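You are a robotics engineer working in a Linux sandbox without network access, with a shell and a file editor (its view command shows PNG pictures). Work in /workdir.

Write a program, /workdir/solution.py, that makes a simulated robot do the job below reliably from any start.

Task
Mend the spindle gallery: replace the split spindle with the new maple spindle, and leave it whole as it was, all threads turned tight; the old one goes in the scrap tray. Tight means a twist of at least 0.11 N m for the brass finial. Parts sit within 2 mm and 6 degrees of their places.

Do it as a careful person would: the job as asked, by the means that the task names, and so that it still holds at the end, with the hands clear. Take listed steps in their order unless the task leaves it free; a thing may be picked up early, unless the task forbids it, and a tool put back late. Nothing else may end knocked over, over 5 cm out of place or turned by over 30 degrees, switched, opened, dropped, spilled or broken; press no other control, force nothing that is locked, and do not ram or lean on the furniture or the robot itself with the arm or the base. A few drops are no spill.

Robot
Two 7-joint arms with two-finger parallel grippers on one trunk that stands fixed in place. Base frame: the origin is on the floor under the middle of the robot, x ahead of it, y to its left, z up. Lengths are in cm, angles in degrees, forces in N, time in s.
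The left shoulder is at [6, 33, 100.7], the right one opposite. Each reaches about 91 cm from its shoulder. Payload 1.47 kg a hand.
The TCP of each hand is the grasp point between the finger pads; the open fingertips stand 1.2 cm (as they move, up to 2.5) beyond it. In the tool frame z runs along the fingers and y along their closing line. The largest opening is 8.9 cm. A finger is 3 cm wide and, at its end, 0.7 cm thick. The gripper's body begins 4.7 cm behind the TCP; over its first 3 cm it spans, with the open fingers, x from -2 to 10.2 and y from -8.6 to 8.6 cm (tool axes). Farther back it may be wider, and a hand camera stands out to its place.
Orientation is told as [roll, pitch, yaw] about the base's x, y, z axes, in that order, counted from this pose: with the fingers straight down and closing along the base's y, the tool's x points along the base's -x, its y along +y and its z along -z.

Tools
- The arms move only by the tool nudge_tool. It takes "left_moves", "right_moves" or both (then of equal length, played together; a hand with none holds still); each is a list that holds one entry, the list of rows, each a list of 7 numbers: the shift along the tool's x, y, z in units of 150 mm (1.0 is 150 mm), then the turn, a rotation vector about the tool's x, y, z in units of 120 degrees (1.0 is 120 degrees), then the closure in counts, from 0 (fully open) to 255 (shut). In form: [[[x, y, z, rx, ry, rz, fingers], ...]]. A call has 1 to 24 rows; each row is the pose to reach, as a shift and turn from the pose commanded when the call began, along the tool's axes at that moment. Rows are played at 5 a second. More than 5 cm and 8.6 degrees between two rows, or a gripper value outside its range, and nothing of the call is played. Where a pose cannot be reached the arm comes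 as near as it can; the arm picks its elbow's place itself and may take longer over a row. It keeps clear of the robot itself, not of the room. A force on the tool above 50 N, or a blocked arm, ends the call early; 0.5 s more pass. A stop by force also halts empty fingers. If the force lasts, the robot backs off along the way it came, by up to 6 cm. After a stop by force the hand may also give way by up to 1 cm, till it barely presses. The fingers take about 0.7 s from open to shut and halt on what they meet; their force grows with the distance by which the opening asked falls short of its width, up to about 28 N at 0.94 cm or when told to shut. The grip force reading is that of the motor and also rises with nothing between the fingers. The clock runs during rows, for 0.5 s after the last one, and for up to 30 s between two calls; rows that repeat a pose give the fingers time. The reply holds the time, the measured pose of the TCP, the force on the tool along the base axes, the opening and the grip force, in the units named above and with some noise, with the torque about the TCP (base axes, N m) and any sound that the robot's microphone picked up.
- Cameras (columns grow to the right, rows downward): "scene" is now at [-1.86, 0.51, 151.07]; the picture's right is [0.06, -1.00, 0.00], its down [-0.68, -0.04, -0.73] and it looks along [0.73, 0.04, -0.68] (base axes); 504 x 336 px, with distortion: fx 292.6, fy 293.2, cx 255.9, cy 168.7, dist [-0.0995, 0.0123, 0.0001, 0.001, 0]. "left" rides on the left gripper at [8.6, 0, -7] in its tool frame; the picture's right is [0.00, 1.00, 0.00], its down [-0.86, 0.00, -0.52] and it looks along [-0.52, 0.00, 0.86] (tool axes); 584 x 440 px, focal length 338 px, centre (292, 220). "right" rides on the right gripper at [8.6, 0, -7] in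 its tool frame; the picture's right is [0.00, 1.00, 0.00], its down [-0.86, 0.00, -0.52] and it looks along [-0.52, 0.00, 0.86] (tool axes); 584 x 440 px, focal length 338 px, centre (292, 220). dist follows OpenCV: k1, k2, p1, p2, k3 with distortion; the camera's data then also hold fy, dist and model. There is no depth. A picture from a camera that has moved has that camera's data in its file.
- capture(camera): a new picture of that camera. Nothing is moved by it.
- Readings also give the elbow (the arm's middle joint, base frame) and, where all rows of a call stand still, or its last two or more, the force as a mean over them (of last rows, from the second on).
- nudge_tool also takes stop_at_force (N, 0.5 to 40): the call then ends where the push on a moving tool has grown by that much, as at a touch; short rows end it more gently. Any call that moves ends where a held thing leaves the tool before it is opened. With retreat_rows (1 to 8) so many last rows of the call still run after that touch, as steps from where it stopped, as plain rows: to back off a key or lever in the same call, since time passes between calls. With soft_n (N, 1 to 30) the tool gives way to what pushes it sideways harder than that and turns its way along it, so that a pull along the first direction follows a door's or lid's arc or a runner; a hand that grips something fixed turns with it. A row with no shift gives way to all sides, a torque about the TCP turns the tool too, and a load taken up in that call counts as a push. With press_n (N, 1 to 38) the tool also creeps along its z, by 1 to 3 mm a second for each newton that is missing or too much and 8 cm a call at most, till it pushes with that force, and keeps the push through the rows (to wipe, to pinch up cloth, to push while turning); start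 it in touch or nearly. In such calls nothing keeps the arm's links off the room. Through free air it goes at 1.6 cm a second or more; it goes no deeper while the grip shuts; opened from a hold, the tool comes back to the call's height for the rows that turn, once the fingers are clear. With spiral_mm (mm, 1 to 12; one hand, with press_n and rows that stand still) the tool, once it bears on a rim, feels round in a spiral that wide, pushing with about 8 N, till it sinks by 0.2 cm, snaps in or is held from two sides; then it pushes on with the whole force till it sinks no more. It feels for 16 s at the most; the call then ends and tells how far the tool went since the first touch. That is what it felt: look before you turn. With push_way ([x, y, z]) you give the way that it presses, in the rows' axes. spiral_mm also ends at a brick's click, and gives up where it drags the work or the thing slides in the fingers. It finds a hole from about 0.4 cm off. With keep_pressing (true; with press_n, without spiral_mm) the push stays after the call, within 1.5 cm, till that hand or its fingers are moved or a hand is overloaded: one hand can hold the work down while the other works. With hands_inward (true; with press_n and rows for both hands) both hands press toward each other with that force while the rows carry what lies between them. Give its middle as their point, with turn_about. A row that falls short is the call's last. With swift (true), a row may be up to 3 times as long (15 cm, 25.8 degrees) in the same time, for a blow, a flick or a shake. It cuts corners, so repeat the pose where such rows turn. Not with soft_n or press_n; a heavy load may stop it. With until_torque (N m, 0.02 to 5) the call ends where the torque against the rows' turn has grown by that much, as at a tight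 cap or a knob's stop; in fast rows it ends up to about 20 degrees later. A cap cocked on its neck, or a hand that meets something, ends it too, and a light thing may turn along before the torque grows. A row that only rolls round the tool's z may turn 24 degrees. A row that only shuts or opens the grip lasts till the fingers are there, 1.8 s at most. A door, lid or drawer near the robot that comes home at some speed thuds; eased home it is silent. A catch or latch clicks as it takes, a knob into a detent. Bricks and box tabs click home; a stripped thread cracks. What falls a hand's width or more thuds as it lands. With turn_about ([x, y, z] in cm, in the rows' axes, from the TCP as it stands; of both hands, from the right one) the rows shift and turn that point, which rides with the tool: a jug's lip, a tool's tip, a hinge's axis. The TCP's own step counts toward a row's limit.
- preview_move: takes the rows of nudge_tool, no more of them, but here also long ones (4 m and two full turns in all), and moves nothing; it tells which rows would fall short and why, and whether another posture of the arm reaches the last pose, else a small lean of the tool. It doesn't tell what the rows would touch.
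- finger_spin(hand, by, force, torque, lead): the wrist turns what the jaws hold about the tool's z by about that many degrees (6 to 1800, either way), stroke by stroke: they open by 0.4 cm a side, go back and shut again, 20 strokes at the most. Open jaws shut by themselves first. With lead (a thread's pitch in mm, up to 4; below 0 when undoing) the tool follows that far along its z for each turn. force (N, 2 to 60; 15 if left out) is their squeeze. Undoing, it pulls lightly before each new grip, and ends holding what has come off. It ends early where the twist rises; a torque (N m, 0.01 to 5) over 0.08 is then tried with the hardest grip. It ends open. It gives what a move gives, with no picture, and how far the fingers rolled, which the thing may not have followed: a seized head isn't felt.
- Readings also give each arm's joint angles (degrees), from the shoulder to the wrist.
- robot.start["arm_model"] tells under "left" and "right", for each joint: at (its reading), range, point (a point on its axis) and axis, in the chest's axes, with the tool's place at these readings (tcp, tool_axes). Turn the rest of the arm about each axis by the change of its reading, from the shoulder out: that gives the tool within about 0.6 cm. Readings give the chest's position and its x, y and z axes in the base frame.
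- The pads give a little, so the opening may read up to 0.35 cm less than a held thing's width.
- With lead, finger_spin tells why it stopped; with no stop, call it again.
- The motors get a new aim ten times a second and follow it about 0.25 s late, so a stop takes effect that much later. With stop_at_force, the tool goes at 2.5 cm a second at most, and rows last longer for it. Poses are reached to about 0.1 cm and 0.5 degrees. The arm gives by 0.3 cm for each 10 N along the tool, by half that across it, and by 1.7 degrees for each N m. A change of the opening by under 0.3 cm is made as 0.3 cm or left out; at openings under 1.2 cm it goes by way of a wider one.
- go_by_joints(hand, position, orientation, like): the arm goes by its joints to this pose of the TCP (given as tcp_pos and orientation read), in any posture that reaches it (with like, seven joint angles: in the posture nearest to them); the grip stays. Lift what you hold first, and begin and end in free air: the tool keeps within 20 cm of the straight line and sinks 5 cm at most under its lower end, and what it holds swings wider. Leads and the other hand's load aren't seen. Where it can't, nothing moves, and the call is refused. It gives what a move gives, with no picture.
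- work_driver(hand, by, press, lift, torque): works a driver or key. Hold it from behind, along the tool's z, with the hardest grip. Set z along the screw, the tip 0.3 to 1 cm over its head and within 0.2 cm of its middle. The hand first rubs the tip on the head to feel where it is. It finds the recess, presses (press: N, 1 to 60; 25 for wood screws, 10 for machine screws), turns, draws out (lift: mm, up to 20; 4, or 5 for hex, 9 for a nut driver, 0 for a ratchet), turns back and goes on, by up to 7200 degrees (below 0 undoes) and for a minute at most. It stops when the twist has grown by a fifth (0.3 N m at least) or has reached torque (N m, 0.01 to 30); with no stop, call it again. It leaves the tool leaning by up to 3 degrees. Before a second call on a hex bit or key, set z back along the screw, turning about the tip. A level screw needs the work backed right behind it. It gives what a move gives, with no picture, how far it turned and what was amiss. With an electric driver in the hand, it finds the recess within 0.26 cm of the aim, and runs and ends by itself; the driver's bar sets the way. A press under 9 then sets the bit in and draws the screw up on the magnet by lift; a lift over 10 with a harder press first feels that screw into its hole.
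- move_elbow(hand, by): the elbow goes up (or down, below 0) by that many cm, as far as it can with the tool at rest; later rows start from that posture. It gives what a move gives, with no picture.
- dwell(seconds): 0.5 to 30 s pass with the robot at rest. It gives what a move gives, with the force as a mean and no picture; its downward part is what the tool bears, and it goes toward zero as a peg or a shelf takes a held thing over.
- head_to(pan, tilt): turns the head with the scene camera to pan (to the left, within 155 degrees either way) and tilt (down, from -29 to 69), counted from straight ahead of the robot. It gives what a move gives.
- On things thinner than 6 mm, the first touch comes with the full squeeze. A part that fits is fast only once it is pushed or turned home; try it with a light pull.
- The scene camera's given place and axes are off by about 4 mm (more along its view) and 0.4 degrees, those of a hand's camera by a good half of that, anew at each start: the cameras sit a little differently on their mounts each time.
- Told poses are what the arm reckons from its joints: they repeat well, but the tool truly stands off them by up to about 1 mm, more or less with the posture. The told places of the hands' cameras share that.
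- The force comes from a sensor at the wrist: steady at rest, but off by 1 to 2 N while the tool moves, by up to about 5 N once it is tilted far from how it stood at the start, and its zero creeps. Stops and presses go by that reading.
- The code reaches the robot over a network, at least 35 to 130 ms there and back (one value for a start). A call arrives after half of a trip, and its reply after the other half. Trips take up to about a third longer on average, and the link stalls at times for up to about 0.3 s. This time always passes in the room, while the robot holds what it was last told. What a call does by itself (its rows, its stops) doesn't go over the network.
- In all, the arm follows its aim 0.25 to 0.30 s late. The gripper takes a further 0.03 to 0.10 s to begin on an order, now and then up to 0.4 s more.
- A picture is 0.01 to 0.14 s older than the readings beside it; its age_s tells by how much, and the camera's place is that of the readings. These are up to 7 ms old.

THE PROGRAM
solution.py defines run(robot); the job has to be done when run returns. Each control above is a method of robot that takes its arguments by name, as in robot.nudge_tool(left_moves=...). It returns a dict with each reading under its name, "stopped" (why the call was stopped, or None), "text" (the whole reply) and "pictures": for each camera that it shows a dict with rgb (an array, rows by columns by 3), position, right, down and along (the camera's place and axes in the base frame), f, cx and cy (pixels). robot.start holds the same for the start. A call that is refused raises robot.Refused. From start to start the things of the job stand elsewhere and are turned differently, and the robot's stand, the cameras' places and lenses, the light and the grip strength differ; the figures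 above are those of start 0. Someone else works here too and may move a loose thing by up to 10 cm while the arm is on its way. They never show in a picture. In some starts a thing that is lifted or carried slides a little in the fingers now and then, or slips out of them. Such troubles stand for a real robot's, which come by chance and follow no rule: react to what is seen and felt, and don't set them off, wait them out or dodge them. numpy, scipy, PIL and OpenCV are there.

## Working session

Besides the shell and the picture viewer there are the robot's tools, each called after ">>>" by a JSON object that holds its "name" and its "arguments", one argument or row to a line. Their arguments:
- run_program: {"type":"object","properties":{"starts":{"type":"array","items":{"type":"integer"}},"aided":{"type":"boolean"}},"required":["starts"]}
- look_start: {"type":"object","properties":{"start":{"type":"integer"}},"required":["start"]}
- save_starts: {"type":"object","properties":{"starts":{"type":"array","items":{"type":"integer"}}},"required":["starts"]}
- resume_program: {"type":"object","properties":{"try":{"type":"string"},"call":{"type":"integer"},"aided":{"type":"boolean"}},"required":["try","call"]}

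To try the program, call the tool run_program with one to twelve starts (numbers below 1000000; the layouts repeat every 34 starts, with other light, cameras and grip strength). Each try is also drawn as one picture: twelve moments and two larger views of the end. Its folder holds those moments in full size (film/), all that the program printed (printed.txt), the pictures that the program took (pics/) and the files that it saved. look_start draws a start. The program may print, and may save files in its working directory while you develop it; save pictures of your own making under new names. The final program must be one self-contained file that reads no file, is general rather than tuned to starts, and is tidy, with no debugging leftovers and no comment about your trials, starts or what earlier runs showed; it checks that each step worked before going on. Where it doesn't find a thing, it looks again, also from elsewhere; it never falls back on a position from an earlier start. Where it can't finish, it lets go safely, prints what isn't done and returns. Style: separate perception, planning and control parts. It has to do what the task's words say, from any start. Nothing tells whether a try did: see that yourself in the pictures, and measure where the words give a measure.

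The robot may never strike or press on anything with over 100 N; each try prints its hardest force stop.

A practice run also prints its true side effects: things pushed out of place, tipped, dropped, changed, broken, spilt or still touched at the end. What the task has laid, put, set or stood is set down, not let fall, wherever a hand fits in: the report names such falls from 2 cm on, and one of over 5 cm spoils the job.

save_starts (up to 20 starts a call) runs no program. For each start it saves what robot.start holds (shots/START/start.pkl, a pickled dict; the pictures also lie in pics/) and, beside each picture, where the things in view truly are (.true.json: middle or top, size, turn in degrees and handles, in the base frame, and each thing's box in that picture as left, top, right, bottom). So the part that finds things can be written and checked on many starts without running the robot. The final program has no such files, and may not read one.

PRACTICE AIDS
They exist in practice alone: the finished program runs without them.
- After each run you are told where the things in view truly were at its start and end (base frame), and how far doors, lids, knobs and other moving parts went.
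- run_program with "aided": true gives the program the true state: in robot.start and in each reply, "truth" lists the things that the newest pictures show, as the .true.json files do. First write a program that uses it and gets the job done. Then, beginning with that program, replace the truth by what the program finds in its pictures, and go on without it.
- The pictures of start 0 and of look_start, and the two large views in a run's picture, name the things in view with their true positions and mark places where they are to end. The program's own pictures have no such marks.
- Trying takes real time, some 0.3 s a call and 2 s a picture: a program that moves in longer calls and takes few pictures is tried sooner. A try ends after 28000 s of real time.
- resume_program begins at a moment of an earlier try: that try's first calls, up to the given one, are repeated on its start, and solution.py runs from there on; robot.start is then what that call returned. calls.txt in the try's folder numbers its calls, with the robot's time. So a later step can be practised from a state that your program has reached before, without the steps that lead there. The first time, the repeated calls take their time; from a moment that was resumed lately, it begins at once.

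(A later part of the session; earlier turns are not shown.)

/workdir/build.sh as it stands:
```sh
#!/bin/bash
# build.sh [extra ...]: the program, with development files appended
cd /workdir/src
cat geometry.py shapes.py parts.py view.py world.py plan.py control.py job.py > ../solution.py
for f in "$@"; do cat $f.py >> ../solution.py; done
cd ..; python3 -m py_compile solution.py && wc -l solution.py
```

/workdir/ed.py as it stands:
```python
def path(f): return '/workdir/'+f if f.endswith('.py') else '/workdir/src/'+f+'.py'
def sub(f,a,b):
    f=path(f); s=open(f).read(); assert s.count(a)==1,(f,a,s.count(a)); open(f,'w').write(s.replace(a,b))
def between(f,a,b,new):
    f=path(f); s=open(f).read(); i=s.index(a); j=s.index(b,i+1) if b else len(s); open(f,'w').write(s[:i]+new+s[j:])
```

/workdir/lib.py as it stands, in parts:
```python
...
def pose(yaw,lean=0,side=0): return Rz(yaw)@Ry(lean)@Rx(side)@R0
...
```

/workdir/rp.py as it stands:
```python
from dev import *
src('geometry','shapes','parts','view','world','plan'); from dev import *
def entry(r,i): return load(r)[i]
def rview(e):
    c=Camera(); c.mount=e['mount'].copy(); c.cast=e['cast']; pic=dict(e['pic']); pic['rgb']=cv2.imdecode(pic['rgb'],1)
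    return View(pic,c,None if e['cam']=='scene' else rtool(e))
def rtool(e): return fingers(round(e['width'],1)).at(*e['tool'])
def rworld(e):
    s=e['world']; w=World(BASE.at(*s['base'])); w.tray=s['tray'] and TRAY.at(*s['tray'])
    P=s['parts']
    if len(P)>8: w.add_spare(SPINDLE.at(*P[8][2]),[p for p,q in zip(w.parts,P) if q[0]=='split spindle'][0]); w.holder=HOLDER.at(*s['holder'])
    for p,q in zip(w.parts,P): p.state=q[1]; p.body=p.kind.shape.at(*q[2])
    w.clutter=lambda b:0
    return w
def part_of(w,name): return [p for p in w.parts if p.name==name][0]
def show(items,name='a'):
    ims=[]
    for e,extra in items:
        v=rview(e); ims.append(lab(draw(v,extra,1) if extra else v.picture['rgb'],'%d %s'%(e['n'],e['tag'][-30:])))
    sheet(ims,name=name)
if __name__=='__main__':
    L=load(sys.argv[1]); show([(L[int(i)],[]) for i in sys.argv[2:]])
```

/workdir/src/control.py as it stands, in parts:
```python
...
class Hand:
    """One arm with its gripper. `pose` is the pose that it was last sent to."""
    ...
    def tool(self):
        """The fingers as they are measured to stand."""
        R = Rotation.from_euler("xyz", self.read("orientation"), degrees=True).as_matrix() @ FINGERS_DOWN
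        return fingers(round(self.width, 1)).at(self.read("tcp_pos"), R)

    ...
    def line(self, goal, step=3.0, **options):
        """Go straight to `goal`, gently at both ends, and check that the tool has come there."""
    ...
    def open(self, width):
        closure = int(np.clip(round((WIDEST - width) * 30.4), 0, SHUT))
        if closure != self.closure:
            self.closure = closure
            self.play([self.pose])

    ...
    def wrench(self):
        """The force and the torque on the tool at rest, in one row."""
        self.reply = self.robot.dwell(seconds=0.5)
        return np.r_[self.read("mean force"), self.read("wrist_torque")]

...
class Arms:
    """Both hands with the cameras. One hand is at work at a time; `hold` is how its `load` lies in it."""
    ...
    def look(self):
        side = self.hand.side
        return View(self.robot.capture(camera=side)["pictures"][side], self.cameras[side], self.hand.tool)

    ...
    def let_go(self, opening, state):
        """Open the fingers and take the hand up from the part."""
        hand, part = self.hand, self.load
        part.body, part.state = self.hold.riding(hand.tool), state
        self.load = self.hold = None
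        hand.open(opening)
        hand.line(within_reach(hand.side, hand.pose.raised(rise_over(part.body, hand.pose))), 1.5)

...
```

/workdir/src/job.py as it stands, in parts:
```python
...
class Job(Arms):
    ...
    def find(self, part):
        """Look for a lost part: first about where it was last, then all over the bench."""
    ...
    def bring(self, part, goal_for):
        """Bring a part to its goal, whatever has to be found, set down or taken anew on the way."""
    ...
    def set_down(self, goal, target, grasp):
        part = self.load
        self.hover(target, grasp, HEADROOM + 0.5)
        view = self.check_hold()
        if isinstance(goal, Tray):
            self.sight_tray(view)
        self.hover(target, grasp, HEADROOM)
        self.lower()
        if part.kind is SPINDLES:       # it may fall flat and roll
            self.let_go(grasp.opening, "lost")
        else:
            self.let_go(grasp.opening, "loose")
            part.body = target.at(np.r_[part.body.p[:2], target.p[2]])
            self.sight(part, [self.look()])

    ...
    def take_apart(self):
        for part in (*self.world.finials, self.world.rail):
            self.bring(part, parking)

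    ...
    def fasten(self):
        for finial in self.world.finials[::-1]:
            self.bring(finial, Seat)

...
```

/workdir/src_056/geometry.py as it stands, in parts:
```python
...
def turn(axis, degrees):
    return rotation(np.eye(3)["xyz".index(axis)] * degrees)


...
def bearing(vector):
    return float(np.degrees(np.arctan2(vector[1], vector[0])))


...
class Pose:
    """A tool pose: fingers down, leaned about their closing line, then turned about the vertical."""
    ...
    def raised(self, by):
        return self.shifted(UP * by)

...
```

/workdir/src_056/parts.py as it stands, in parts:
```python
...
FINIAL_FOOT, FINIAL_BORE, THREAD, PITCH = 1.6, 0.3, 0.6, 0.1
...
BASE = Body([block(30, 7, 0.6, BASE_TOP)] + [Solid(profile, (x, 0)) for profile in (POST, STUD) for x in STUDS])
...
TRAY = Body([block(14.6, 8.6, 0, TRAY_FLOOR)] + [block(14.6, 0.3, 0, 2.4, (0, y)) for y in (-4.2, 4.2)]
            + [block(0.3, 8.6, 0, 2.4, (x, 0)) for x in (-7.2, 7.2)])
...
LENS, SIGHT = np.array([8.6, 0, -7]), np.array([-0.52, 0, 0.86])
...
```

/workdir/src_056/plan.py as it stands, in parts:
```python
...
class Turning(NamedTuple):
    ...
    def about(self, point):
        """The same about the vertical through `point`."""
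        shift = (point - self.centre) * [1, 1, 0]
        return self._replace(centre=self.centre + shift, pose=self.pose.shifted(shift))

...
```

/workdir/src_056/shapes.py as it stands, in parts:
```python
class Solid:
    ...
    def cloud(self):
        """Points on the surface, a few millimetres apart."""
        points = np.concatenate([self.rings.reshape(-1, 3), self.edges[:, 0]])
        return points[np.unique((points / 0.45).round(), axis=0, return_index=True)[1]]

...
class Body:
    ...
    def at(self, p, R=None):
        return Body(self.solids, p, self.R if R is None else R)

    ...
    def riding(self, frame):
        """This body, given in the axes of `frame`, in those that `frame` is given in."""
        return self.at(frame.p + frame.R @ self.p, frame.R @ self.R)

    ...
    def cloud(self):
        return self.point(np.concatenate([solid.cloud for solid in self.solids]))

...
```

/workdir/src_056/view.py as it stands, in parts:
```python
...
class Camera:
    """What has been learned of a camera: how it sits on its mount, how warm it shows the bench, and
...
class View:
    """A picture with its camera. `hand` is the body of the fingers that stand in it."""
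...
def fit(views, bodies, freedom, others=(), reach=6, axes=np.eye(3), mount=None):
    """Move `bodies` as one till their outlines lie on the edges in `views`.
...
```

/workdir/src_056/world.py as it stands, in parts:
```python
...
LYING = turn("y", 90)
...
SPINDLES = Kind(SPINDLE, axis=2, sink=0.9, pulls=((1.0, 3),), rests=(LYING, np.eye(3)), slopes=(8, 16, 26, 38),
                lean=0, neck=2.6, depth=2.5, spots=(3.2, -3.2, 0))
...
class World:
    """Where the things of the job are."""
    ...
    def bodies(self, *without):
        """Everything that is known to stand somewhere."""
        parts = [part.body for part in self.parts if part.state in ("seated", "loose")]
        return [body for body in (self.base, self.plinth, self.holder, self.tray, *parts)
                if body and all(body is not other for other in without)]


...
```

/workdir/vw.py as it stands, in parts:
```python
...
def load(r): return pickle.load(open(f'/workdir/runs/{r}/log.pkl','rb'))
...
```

View /workdir/pics/f331.png

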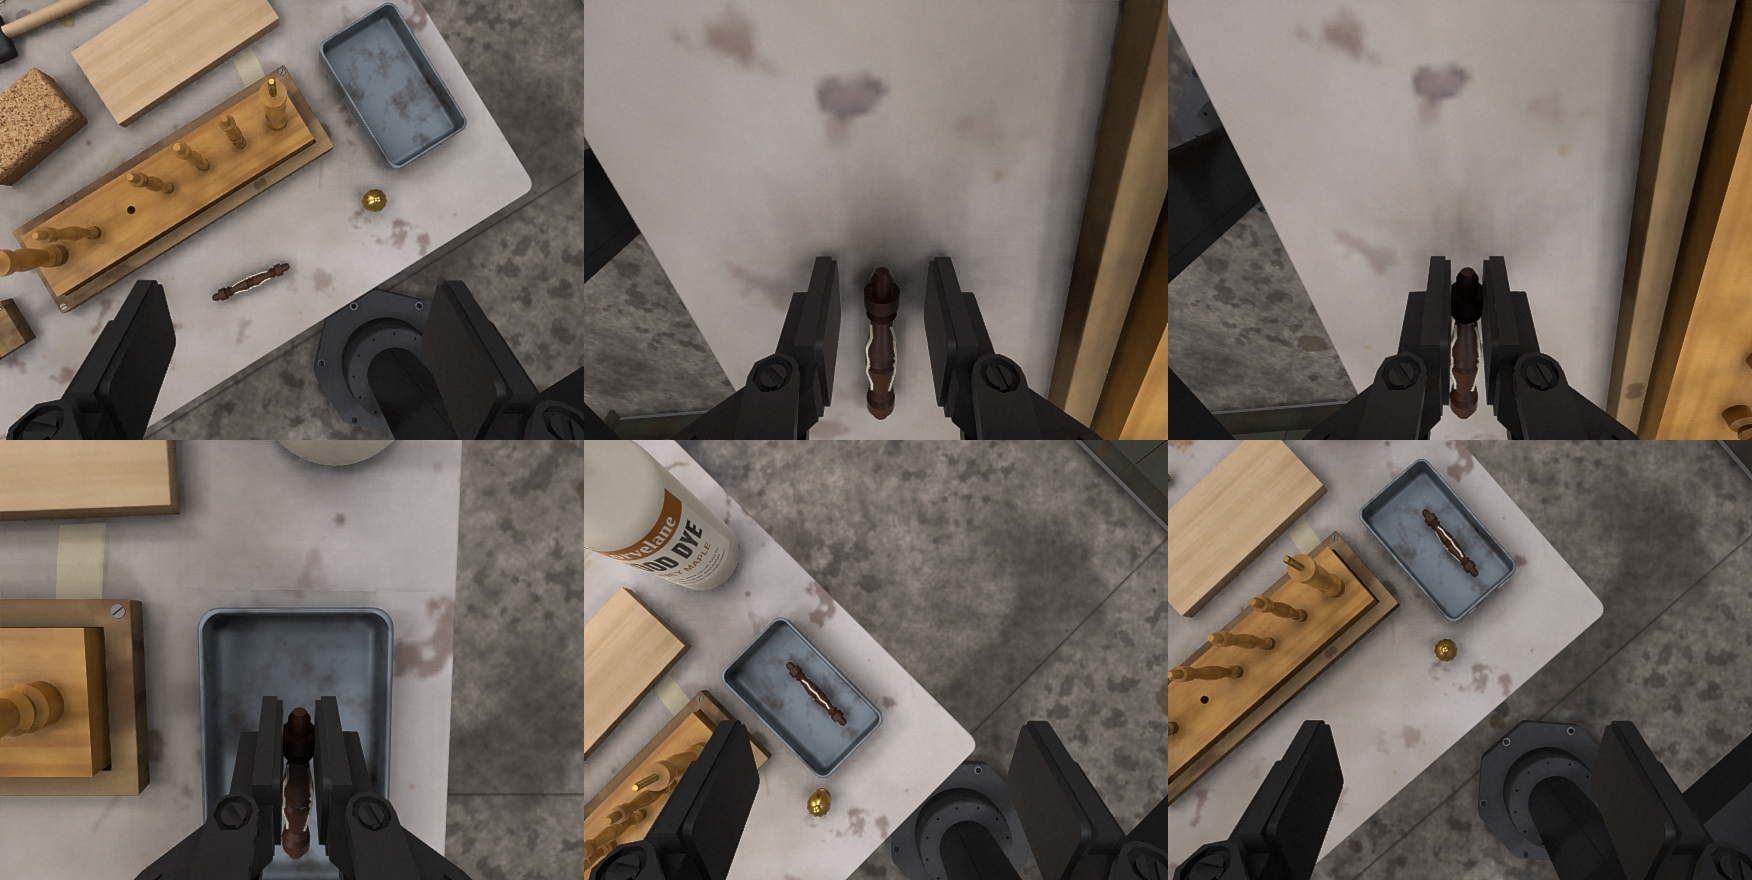

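```bash
cd /workdir; cat > /tmp/t4.py <<'E'
from rp import *
import json
from PIL import Image
def view(run,n,side,cam):
    j=json.load(open(f'runs/{run}/pics/{n}_{side}.json')); j['rgb']=np.array(Image.open(f'runs/{run}/pics/{n}_{side}.png').convert('RGB'))
    j['position']=np.array(j['position']); return View(j,cam)
w=World(BASE.at((65,11,80),turn('z',90)))
for p in (w.rail,*w.finials): p.state='held'
cam=Camera()
for n in (375,404,446,449):
    v=view('057_start331',n,'left',cam); t,f=max((fit([v],[TRAY.at((62,y,80))],(1,1,0,0,0,4),w.bodies(),8) for y in (-13.5,-13,-12.6)),key=mark_of)
    A=np.array([v.picture[k] for k in ('right','down','along')]).T; R=A@np.array([[0,1,0],[-0.857,0,-0.515],[-0.515,0,0.857]])
    print(n,t.p,round(f,2),'tcp',v.picture['position']-R@LENS,'lean %.0f yaw %.0f'%(np.degrees(np.arctan2(R[2,0],-R[2,2])),bearing(R[:,1])-90))
E
PYTHONPATH=.:$PYTHONPATH python3 /tmp/t4.py; cat src/parts.py; awk '$1>=358 && $1<=369' runs/057_start331/calls.txt | tr '\n' ';'
```

```text
375 [ 61.78 -13.23  80.  ] 0.61 tcp [ 52.39   4.22 105.63] lean 31 yaw -212
404 [ 62.14 -13.53  80.  ] 0.49 tcp [ 63.8  -13.56  87.76] lean 25 yaw -180
446 [ 61.8  -12.71  80.  ] 0.71 tcp [ 56.4  -17.82 105.65] lean 31 yaw -225
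449 [ 61.67 -12.71  80.  ] 0.83 tcp [ 48.3   -3.98 105.6 ] lean 31 yaw -221


# --------------------------------------------------------------------------------------
# The shapes of the parts and of the hands
# --------------------------------------------------------------------------------------

def both_ends(profile):
    return [(-z, r) for z, r in profile[:0:-1]] + profile


# The gallery's axes: x along it, y toward the robot, z up from the bench.
BENCH_HEIGHT = 80.0
STUDS, SOCKETS = (-12.8, 12.8), (-8.5, -4.25, 0.0, 4.25, 8.5)
BASE_TOP, STUD_TOP, TRAY_FLOOR = 2.6, 11.9, 0.4
SPINDLE_SEAT, RAIL_SEAT, FINIAL_SEAT, SPARE_SEAT = 6.1, 10.3, 12.6, 5.1
FINIAL_FOOT, FINIAL_BORE, THREAD, PITCH = 1.6, 0.3, 0.6, 0.1

POST = [(2.6, 1.2), (3.2, 1.2), (3.8, 0.7), (6.1, 1.1), (8.4, 0.7), (9.0, 1.2), (9.6, 1.2)]
STUD = [(9.6, 0.3), (STUD_TOP - 0.1, 0.3), (STUD_TOP, 0.22)]
BASE = Body([block(30, 7, 0.6, BASE_TOP)] + [Solid(profile, (x, 0)) for profile in (POST, STUD) for x in STUDS])
PLINTH = Body([block(33, 10, 0, 1.25)])
HOLDER = Body([block(5, 5, 0, 1.3)])
TRAY = Body([block(14.6, 8.6, 0, TRAY_FLOOR)] + [block(14.6, 0.3, 0, 2.4, (0, y)) for y in (-4.2, 4.2)]
            + [block(0.3, 8.6, 0, 2.4, (x, 0)) for x in (-7.2, 7.2)])
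RAIL = Body([block(29.2, 2.6, -0.7, 0.7)] + [disc(0.42, z, (x, 0)) for x in STUDS for z in (-0.7, 0.7)])
SPINDLE = Body([Solid(both_ends([(0, 0.6), (0.5, 0.62), (2.2, 0.4), (2.46, 0.55), (2.68, 0.45), (2.92, 0.65),
                                 (3.5, 0.65), (3.51, 0.37), (4.15, 0.37), (4.4, 0.22)]))])
FINIAL = Body([Solid([(-FINIAL_FOOT, 0.95), (-1.33, 0.95), (-1.17, 0.67), (-0.9, 0.67), (-0.56, 1.11),
                      (0.52, 1.11), (0.8, 0.92), (1.0, 0.56), (1.07, 0.33), (1.55, 0.38), (1.87, 0.02)])])

TIP, PAD_HALF, PADS = 2.52, 1.5, np.array([0, 0, 1.3])
LENS, SIGHT = np.array([8.6, 0, -7]), np.array([-0.52, 0, 0.86])
HOUSING = [block(6.2, 10.6, -16, -4.7), block(11, 11, -30, -16), block(3.8, 2.8, -9.9, -6.3, (8.8, 0)),
           block(4, 1.2, -13, -8, (5, 0)), block(3.6, 4, -11.5, -7.4, (-4.7, 0))]


@lru_cache
def fingers(width):
    """The two fingers with their links at an opening, in the tool's axes."""
    tip = np.interp(width, [3.2, 4.3, 6.5, 8.9], [TIP, 2.42, 2.0, 1.25])
    spread = np.interp(width, [0, 4.3, 8.9], [5.2, 6.9, 8.6]) - width / 2
    pieces = [(3, 0, 0.7, 1.1, 0), (3, 0, 1.35, 4, 1.1), (2.6, 0, 1.8, 7.5, 4), (1.5, 1.8, 3.3, 8, 4.7),
              (1.5, 3.3, spread, 9, 5.7)]
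    return Body([block(wide, outer - inner, tip - back, tip - front, (0, side * (width + inner + outer) / 2))
                 for side in (-1, 1) for wide, inner, outer, back, front in pieces])


def hand_shape(width):
    return Body(fingers(round(width, 1)).solids + HOUSING)
358 598.8 s nudge_tool;359 600.3 s nudge_tool;360 600.4 s capture;361 603.6 s preview_move;362 604.6 s nudge_tool;363 605.5 s nudge_tool;364 606.5 s dwell;365 607.4 s nudge_tool;366 608.2 s nudge_tool;367 609.1 s nudge_tool;368 609.9 s nudge_tool;369 610.8 s nudge_tool;
```

```bash
cd /workdir; cat > src/tray.py <<'E'

# ---- development only: set the split spindle down in the tray from the bench, again and again; lean mismatch; refusal ----
def traypos(s):
    s.robot.capture(camera='scene'); s.look()
    c = [t for t in STATE['truth'] if t['name'] == 'scrap tray']
    return c and np.array(c[0].get('top', c[0].get('centre')))[:2]
EASE = [0]
_letgo = Arms.let_go
def letgo(s, opening, state):
    if s.load is s.world.split and np.linalg.norm((s.hand.pose.p - s.world.tray.p)[:2]) < 8:
        h = s.hand; a = traypos(s); w0 = h.wrench()
        if EASE[0]: h.line(h.pose.raised(EASE[0]))
        w1 = h.wrench(); low = h.tool.cloud()[:, 2].min(); h.open(opening); b = traypos(s)
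        tr('TRAY ease', EASE[0], ps(h.pose), 'tips %.2f' % low, 'fz', w0[2], w1[2], a, b)
    return _letgo(s, opening, state)
Arms.let_go = letgo
def cycle(s):
    w = s.world; s.take_apart()
    for k in range(6):
        EASE[0] = (0, 0.15)[k % 2]
        s.bring(w.split, lambda w, p: type('B', (Bench,), {'reached': lambda g: False})(w, p, [turn('z', y) @ LYING for y in (0, 180)], (2, 12))); s.find(w.split)
        s.bring(w.split, Tray)
Job.steps = lambda s: [('survey', s.survey), ('cycle', lambda: cycle(s))]
E
cat > src/refuse.py <<'E'

# ---- development only: a lean mismatch at the first regrip, and refused moves ----
_sd, _mv, REF = Job.screw_down, Hand.moves, dict(n=0, at=[])
def sd(s, f, t):
    h = s.hand; c = s.hold.riding(h.pose).p
    if not REF['n']:
        REF['at'] = [6]
    REF['n'] += 1; tr('SCREW', f.name, ps(h.pose), ps(t.pose))
    if f is s.world.finials[0]:
        h.open(3.7); q = t.about(c).at(h.pose.yaw - t.pose.yaw, THREAD - 0.025); h.line(Pose(q.p, q.yaw, q.lean + 6))
    return _sd(s, f, t)
def mv(h, poses):
    m = _mv(h, poses)
    if REF['at']:
        REF['at'][0] -= 1
        if REF['at'][0] < 0: REF['at'] = []; m[h.side + '_moves'][0][0][0] = 0.9; tr('REFUSE now')
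    return m
Job.screw_down, Hand.moves = sd, mv
def short(s):
    for f in s.world.finials: s.bring(f, parking)
    s.fasten()
Job.steps = lambda s: [('survey', s.survey), ('cycle', lambda: short(s))]
E
./build.sh log tray
```

```text
2090 solution.py
```

>>> {"name": "run_program", "arguments": {
  "starts": [331,322],
  "aided": true
}}

```text
start 331: the program ran to its end; ended at 1701 s after 1166 calls; force stops 0; side effects: none; picture: runs/058_start331/film.png
truly, at the start (base frame, cm): maple spindle middle [65.0, 19.5, 86.1], turned -90.0 degrees; new maple spindle middle [62.0, 34.5, 85.1], turned -90.0 degrees; maple spindle middle [65.0, 11.0, 86.1], turned -90.0 degrees; maple spindle middle [65.0, 6.7, 86.1], turned -90.0 degrees; maple spindle middle [65.0, 2.5, 86.1], turned -90.0 degrees; gallery rail middle [65.0, 11.0, 90.3], turned -90.0 degrees; brass finial middle [65.0, 23.8, 92.7], turned -90.0 degrees; brass finial middle [65.0, -1.8, 92.7], turned -90.0 degrees; split spindle middle [65.0, 15.2, 86.1], turned -90.0 degrees; scrap tray top [62.0, -13.5, 80.4], turned -90.0 degrees; scrap tray middle [62.0, -13.5, 81.2], turned -90.0 degrees; lid middle [80.5, -15.5, 99.3], turned -110.0 degrees
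truly, at the end (base frame, cm): maple spindle middle [65.1, 19.6, 86.1], turned -90.0 degrees; new maple spindle middle [62.0, 34.5, 85.1], turned -90.0 degrees; maple spindle middle [65.1, 11.1, 86.1], turned -90.0 degrees; maple spindle middle [65.1, 6.8, 86.1], turned -90.0 degrees; maple spindle middle [65.1, 2.6, 86.1], turned -90.0 degrees; gallery rail middle [53.3, 57.2, 80.7], turned -90.0 degrees; brass finial middle [63.1, 44.0, 81.7], turned -105.0 degrees; brass finial middle [52.9, -6.0, 81.7], turned -151.0 degrees; split spindle middle [61.8, -14.2, 81.0], turned -90.0 degrees; scrap tray top [62.0, -14.1, 80.4], turned -91.0 degrees
With the rail: stopped in row 5 (left hand): the held thing left the tool. Trying again.
With the rail: stopped in row 1 (left hand): the held thing left the tool. Trying again.
With the split spindle: stopped in row 5 (right hand): the held thing left the tool. Trying again.
The gallery is mended, its finials are tight and the split spindle lies in the tray.

start 322: the program ran to its end; ended at 1319 s after 994 calls; force stops 0; side effects: none; picture: runs/058_start322/film.png
truly, at the start (base frame, cm): maple spindle middle [60.0, 9.5, 86.1], turned -90.0 degrees; new maple spindle middle [57.0, 24.5, 85.1], turned -90.0 degrees; maple spindle middle [60.0, 1.0, 86.1], turned -90.0 degrees; maple spindle middle [60.0, -3.3, 86.1], turned -90.0 degrees; maple spindle middle [60.0, -7.5, 86.1], turned -90.0 degrees; gallery rail middle [60.0, 1.0, 90.3], turned -90.0 degrees; brass finial middle [60.0, 13.8, 92.7], turned -90.0 degrees; brass finial middle [60.0, -11.8, 92.7], turned -90.0 degrees; split spindle middle [60.0, 5.2, 86.1], turned -90.0 degrees; scrap tray top [57.0, -23.5, 80.4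], turned -90.0 degrees; scrap tray middle [57.0, -23.5, 81.2], turned -90.0 degrees; gallery base middle [60.0, 1.0, 86.3], turned -90.0 degrees; lid middle [75.5, -25.5, 99.3], turned -110.0 degrees
truly, at the end (base frame, cm): maple spindle middle [59.9, 9.6, 86.1], turned -90.0 degrees; new maple spindle middle [57.0, 24.5, 85.1], turned -90.0 degrees; maple spindle middle [59.9, 1.1, 86.1], turned -90.0 degrees; maple spindle middle [59.9, -3.2, 86.1], turned -90.0 degrees; maple spindle middle [59.9, -7.4, 86.1], turned -90.0 degrees; gallery rail middle [47.9, 47.1, 80.7], turned -90.0 degrees; brass finial middle [58.0, 34.0, 81.7], turned -104.0 degrees; brass finial middle [48.0, -15.1, 81.7], turned 45.0 degrees; split spindle middle [57.4, -24.8, 81.0], turned 85.0 degrees; scrap tray top [57.2, -24.9, 80.4], turned -95.0 degrees; scrap tray middle [57.2, -24.9, 81.2], turned -95.0 degrees; lid middle [75.5, -25.5, 99.3], turned -110.0 degrees; honey dye bottle middle [75.5, -25.5, 89.9], turned -110.0 degrees; dyed maple slat middle [76.0, 55.5, 82.8], turned -90.0 degrees
The gallery is mended, its finials are tight and the split spindle lies in the tray.
```

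```bash
cd /workdir; for d in runs/058*/; do echo $d; grep -E "TRAY|MISHAP" $d/trace.txt | cut -c1-170; done
```

```text
runs/058_start322/
 408  569 TRAY ease 0 [ 60.   -23.37  82.83] y180 l-0.2 tips 80.49 fz 3.7 3.62 [ 57.  -23.5] [ 57.  -23.6]
 517  709 TRAY ease 0.15 [ 60.39 -23.71  82.99] y179 l-1.1 tips 80.49 fz 3.03 0.51 [ 57.  -23.6] [ 57.  -23.6]
 636  864 TRAY ease 0 [ 60.4  -23.63  82.94] y180 l-0.3 tips 80.40 fz 3.15 3.13 [ 57.  -23.6] [ 57.2 -24.2]
 756 1013 TRAY ease 0.15 [ 60.3  -24.39  82.81] y177 l-0.3 tips 80.39 fz 3.81 0.68 [ 57.2 -24.4] [ 57.2 -24.3]
 865 1154 TRAY ease 0 [ 60.47 -24.61  82.79] y176 l-0.2 tips 80.43 fz 3.11 3.08 [ 57.2 -24.3] [ 57.2 -24.9]
 982 1298 TRAY ease 0.15 [ 60.52 -25.02  82.86] y175 l-0.1 tips 80.39 fz 3.14 0.94 [ 57.2 -24.9] [ 57.2 -24.9]
runs/058_start331/
 276  477 MISHAP rail stopped in row 5 (left hand): the held thing left the tool [58.17  8.83 96.44] y90 l25.0 0.0
 312  537 MISHAP rail stopped in row 1 (left hand): the held thing left the tool [54.11  5.54 86.88] y102 l24.9 0.0
 543  845 TRAY ease 0 [ 64.44 -14.18  83.1 ] y170 l14.0 tips 80.38 fz 2.21 2.27 [ 62.  -13.5] [ 62.  -13.3]
 633  987 MISHAP split spindle stopped in row 5 (right hand): the held thing left the tool [52.94  4.61 87.98] y116 l-0.9 0.0
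 692 1062 TRAY ease 0.15 [ 65.47 -13.29  82.92] y180 l-0.4 tips 80.46 fz 2.31 0.27 [ 62.  -13.3] [ 62.  -13.3]
 805 1209 TRAY ease 0 [ 65.25 -13.31  82.84] y180 l-3.8 tips 80.35 fz 3.11 3.02 [ 62.  -13.3] [ 62.  -14.2]
 923 1366 TRAY ease 0.15 [ 65.44 -14.23  82.93] y179 l-0.2 tips 80.51 fz 2.94 2.19 [ 62.  -14.2] [ 62. -14.]
1039 1518 TRAY ease 0 [ 65.38 -13.99  82.82] y180 l-0.9 tips 80.36 fz 2.47 2.41 [ 62. -14.] [ 62.  -14.1]
1154 1678 TRAY ease 0.15 [ 65.13 -14.09  82.91] y180 l-0.8 tips 80.53 fz 2.27 0.35 [ 62.  -14.1] [ 62.  -14.1]
```

```bash
cd /workdir; cat > /tmp/e.py <<'E'
from ed import *
sub('job','''        if part.kind is SPINDLES:       # it may fall flat and roll
            self.let_go(grasp.opening, "lost")
''','''        if part.kind is SPINDLES:
            self.hand.line(self.hand.pose.raised(0.2))      # fingertips that bear on the tray would take it along
            self.let_go(grasp.opening, "lost")              # it may fall flat and roll
''')
E
PYTHONPATH=.:$PYTHONPATH python3 /tmp/e.py; ./build.sh log refuse; awk 'length>120' src/{geometry,shapes,parts,view,world,plan,control,job}.py
```

```text
2090 solution.py
```

>>> {"name": "run_program", "arguments": {
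  "starts": [327,321],
  "aided": true
}}

```text
start 327: the program ran to its end; ended at 1114 s after 700 calls; force stops 0; side effects: none; picture: runs/059_start327/film.png
truly, at the start (base frame, cm): maple spindle middle [70.0, 24.5, 86.1], turned -90.0 degrees; new maple spindle middle [67.0, 39.5, 85.1], turned -90.0 degrees; maple spindle middle [70.0, 16.0, 86.1], turned -90.0 degrees; maple spindle middle [70.0, 11.7, 86.1], turned -90.0 degrees; maple spindle middle [70.0, 7.5, 86.1], turned -90.0 degrees; gallery rail middle [70.0, 16.0, 90.3], turned -90.0 degrees; brass finial middle [70.0, 28.8, 92.7], turned -90.0 degrees; brass finial middle [70.0, 3.2, 92.7], turned -90.0 degrees; split spindle middle [70.0, 20.2, 86.1], turned -90.0 degrees; scrap tray top [67.0, -8.5, 80.4], turned -90.0 degrees; gallery base middle [70.0, 16.0, 86.3], turned -90.0 degrees; scrap tray middle [67.0, -8.5, 81.2], turned -90.0 degrees
truly, at the end (base frame, cm): maple spindle middle [70.1, 24.4, 86.1], turned -90.0 degrees; new maple spindle middle [67.0, 39.5, 85.1], turned -90.0 degrees; maple spindle middle [70.1, 15.9, 86.1], turned -90.0 degrees; maple spindle middle [70.1, 11.6, 86.1], turned -90.0 degrees; maple spindle middle [70.1, 7.4, 86.1], turned -90.0 degrees; gallery rail middle [70.1, 15.9, 90.3], turned -90.0 degrees; brass finial middle [70.1, 28.7, 92.7], turned 36.0 degrees; brass finial middle [70.1, 3.1, 92.7], turned -34.0 degrees; split spindle middle [70.1, 20.1, 86.1], turned -90.0 degrees; scrap tray top [67.0, -8.5, 80.4], turned -90.0 degrees
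With the left finial: the move was refused (row 1 steps farther than a row can; nothing moved). Trying again.
The gallery is mended, its finials are tight and the split spindle lies in the tray.

start 321: the program ran to its end; ended at 847 s after 584 calls; force stops 0; side effects: none; picture: runs/059_start321/film.png
truly, at the start (base frame, cm): maple spindle middle [60.0, 14.5, 86.1], turned -90.0 degrees; new maple spindle middle [57.0, 29.5, 85.1], turned -90.0 degrees; maple spindle middle [60.0, 6.0, 86.1], turned -90.0 degrees; maple spindle middle [60.0, 1.7, 86.1], turned -90.0 degrees; maple spindle middle [60.0, -2.5, 86.1], turned -90.0 degrees; gallery rail middle [60.0, 6.0, 90.3], turned -90.0 degrees; brass finial middle [60.0, 18.8, 92.7], turned -90.0 degrees; brass finial middle [60.0, -6.8, 92.7], turned -90.0 degrees; split spindle middle [60.0, 10.2, 86.1], turned -90.0 degrees; scrap tray top [57.0, -18.5, 80.4], turned -90.0 degrees; scrap tray middle [57.0, -18.5, 81.2], turned -90.0 degrees; end rail middle [55.5, 88.5, 87.4], turned 90.0 degrees; gallery base middle [60.0, 6.0, 86.3], turned -90.0 degrees; end rail middle [61.3, 88.5, 87.4], turned -90.0 degrees
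truly, at the end (base frame, cm): maple spindle middle [60.1, 14.5, 86.1], turned -89.0 degrees; new maple spindle middle [57.0, 29.5, 85.1], turned -90.0 degrees; maple spindle middle [60.1, 6.0, 86.1], turned -90.0 degrees; maple spindle middle [60.1, 1.8, 86.1], turned -89.0 degrees; maple spindle middle [60.1, -2.5, 86.1], turned -89.0 degrees; gallery rail middle [60.2, 6.1, 90.3], turned -90.0 degrees; brass finial middle [60.1, 18.8, 92.7], turned 1.0 degrees; brass finial middle [60.1, -6.8, 92.7], turned 118.0 degrees; split spindle middle [60.1, 10.3, 86.1], turned -89.0 degrees; scrap tray top [57.0, -18.5, 80.4], turned -90.0 degrees; scrap tray middle [57.0, -18.5, 81.2], turned -90.0 degrees; lid middle [75.5, -20.5, 99.3], turned -110.0 degrees
With the left finial: the move was refused (row 1 steps farther than a row can; nothing moved). Trying again.
The gallery is mended, its finials are tight and the split spindle lies in the tray.
```

```bash
cd /workdir; for d in runs/059*/; do echo $d; grep -E "SCREW|MISHAP|REFUSE|seek|thread takes|STOP" $d/trace.txt | cut -c1-170; done
```

```text
runs/059_start321/
 293  409   thread takes True
 293  409 SCREW left finial [60.21 19.09 94.14] y195 l-1.7 [60.09 18.85 93.78] y165 l0.0
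 299  418 REFUSE now
 299  418 MISHAP left finial the move was refused (row 1 steps farther than a row can; nothing moved) [60.14 18.99 94.29] y45 l0.0 3.67
 309  431   seek left finial 14 mark 0.70 [12.79 -0.02 13.06] err [ 0.1   0.05 -0.16] tilt 0/0
 384  512   thread takes True
 384  512 SCREW left finial [60.12 19.05 94.5 ] y195 l-1.7 [60.18 18.96 93.78] y165 l0.0
 421  586 STOP stopped in row 11 (left hand): the torque grew by the amount asked; the commanded pose is 
 441  629 STOP stopped in row 2 (left hand): the torque grew by the amount asked; the commanded pose is n
 517  719   thread takes True
 517  719 SCREW right finial [60.18 -6.69 94.27] y240 l-1.4 [60.21 -6.59 93.78] y210 l0.0
 555  793 STOP stopped in row 10 (right hand): the torque grew by the amount asked; the commanded pose is
 575  836 STOP stopped in row 2 (right hand): the torque grew by the amount asked; the commanded pose is 
runs/059_start327/
 348  539   thread takes True
 348  539 SCREW left finial [70.   28.79 94.17] y210 l-1.7 [69.9  28.72 93.63] y180 l0.0
 354  549 REFUSE now
 354  549 MISHAP left finial the move was refused (row 1 steps farther than a row can; nothing moved) [69.93 28.74 94.14] y60 l0.0 3.71
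 364  562   seek left finial 14 mark 0.77 [12.74 -0.06 13.12] err [-0.05 -0.06 -0.25] tilt 1/0
 441  650   thread takes True
 441  650 SCREW left finial [70.05 28.77 94.13] y210 l-1.4 [69.89 28.7  93.63] y180 l0.0
 478  725 STOP stopped in row 9 (left hand): the torque grew by the amount asked; the commanded pose is n
 498  766 STOP stopped in row 2 (left hand): the torque grew by the amount asked; the commanded pose is n
 572  845   thread takes True
 572  845 SCREW right finial [69.95  3.77 94.47] y105 l14.1 [69.4   3.35 93.99] y150 l20.0
 670 1055 STOP stopped in row 4 (left hand): the torque grew by the amount asked; the commanded pose is n
 691 1102 STOP stopped in row 2 (left hand): the torque grew by the amount asked; the commanded pose is n
```

```bash
cd /workdir; ./build.sh; awk 'length>120' solution.py; grep -c -i -E "development|truth|pickle" solution.py; diff banked_056.py solution.py
```

```text
1967 solution.py
0
1311c1311,1314
<             self.reply = self.robot.nudge_tool(**self.moves(rows), **options)
---
>             try:
>                 self.reply = self.robot.nudge_tool(**self.moves(rows), **options)
>             except self.robot.Refused as refusal:
>                 raise Mishap(f"the move was refused ({refusal})") from refusal
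1786,1787c1789,1791
<         if part.kind is SPINDLES:       # it may fall flat and roll
<             self.let_go(grasp.opening, "lost")
---
>         if part.kind is SPINDLES:
>             self.hand.line(self.hand.pose.raised(0.2))      # fingertips that bear on the tray would take it along
>             self.let_go(grasp.opening, "lost")              # it may fall flat and roll
1826,1827c1830,1832
<         if not np.allclose(hand.pose.p, turning.at(now, height).p, atol=0.12):
<             hand.line(turning.at(now, height))
---
>         start = turning.at(now, height)
>         if not np.allclose(hand.pose.p, start.p, atol=0.12) or abs(hand.pose.lean - start.lean) > 0.5:
>             hand.line(start)
```

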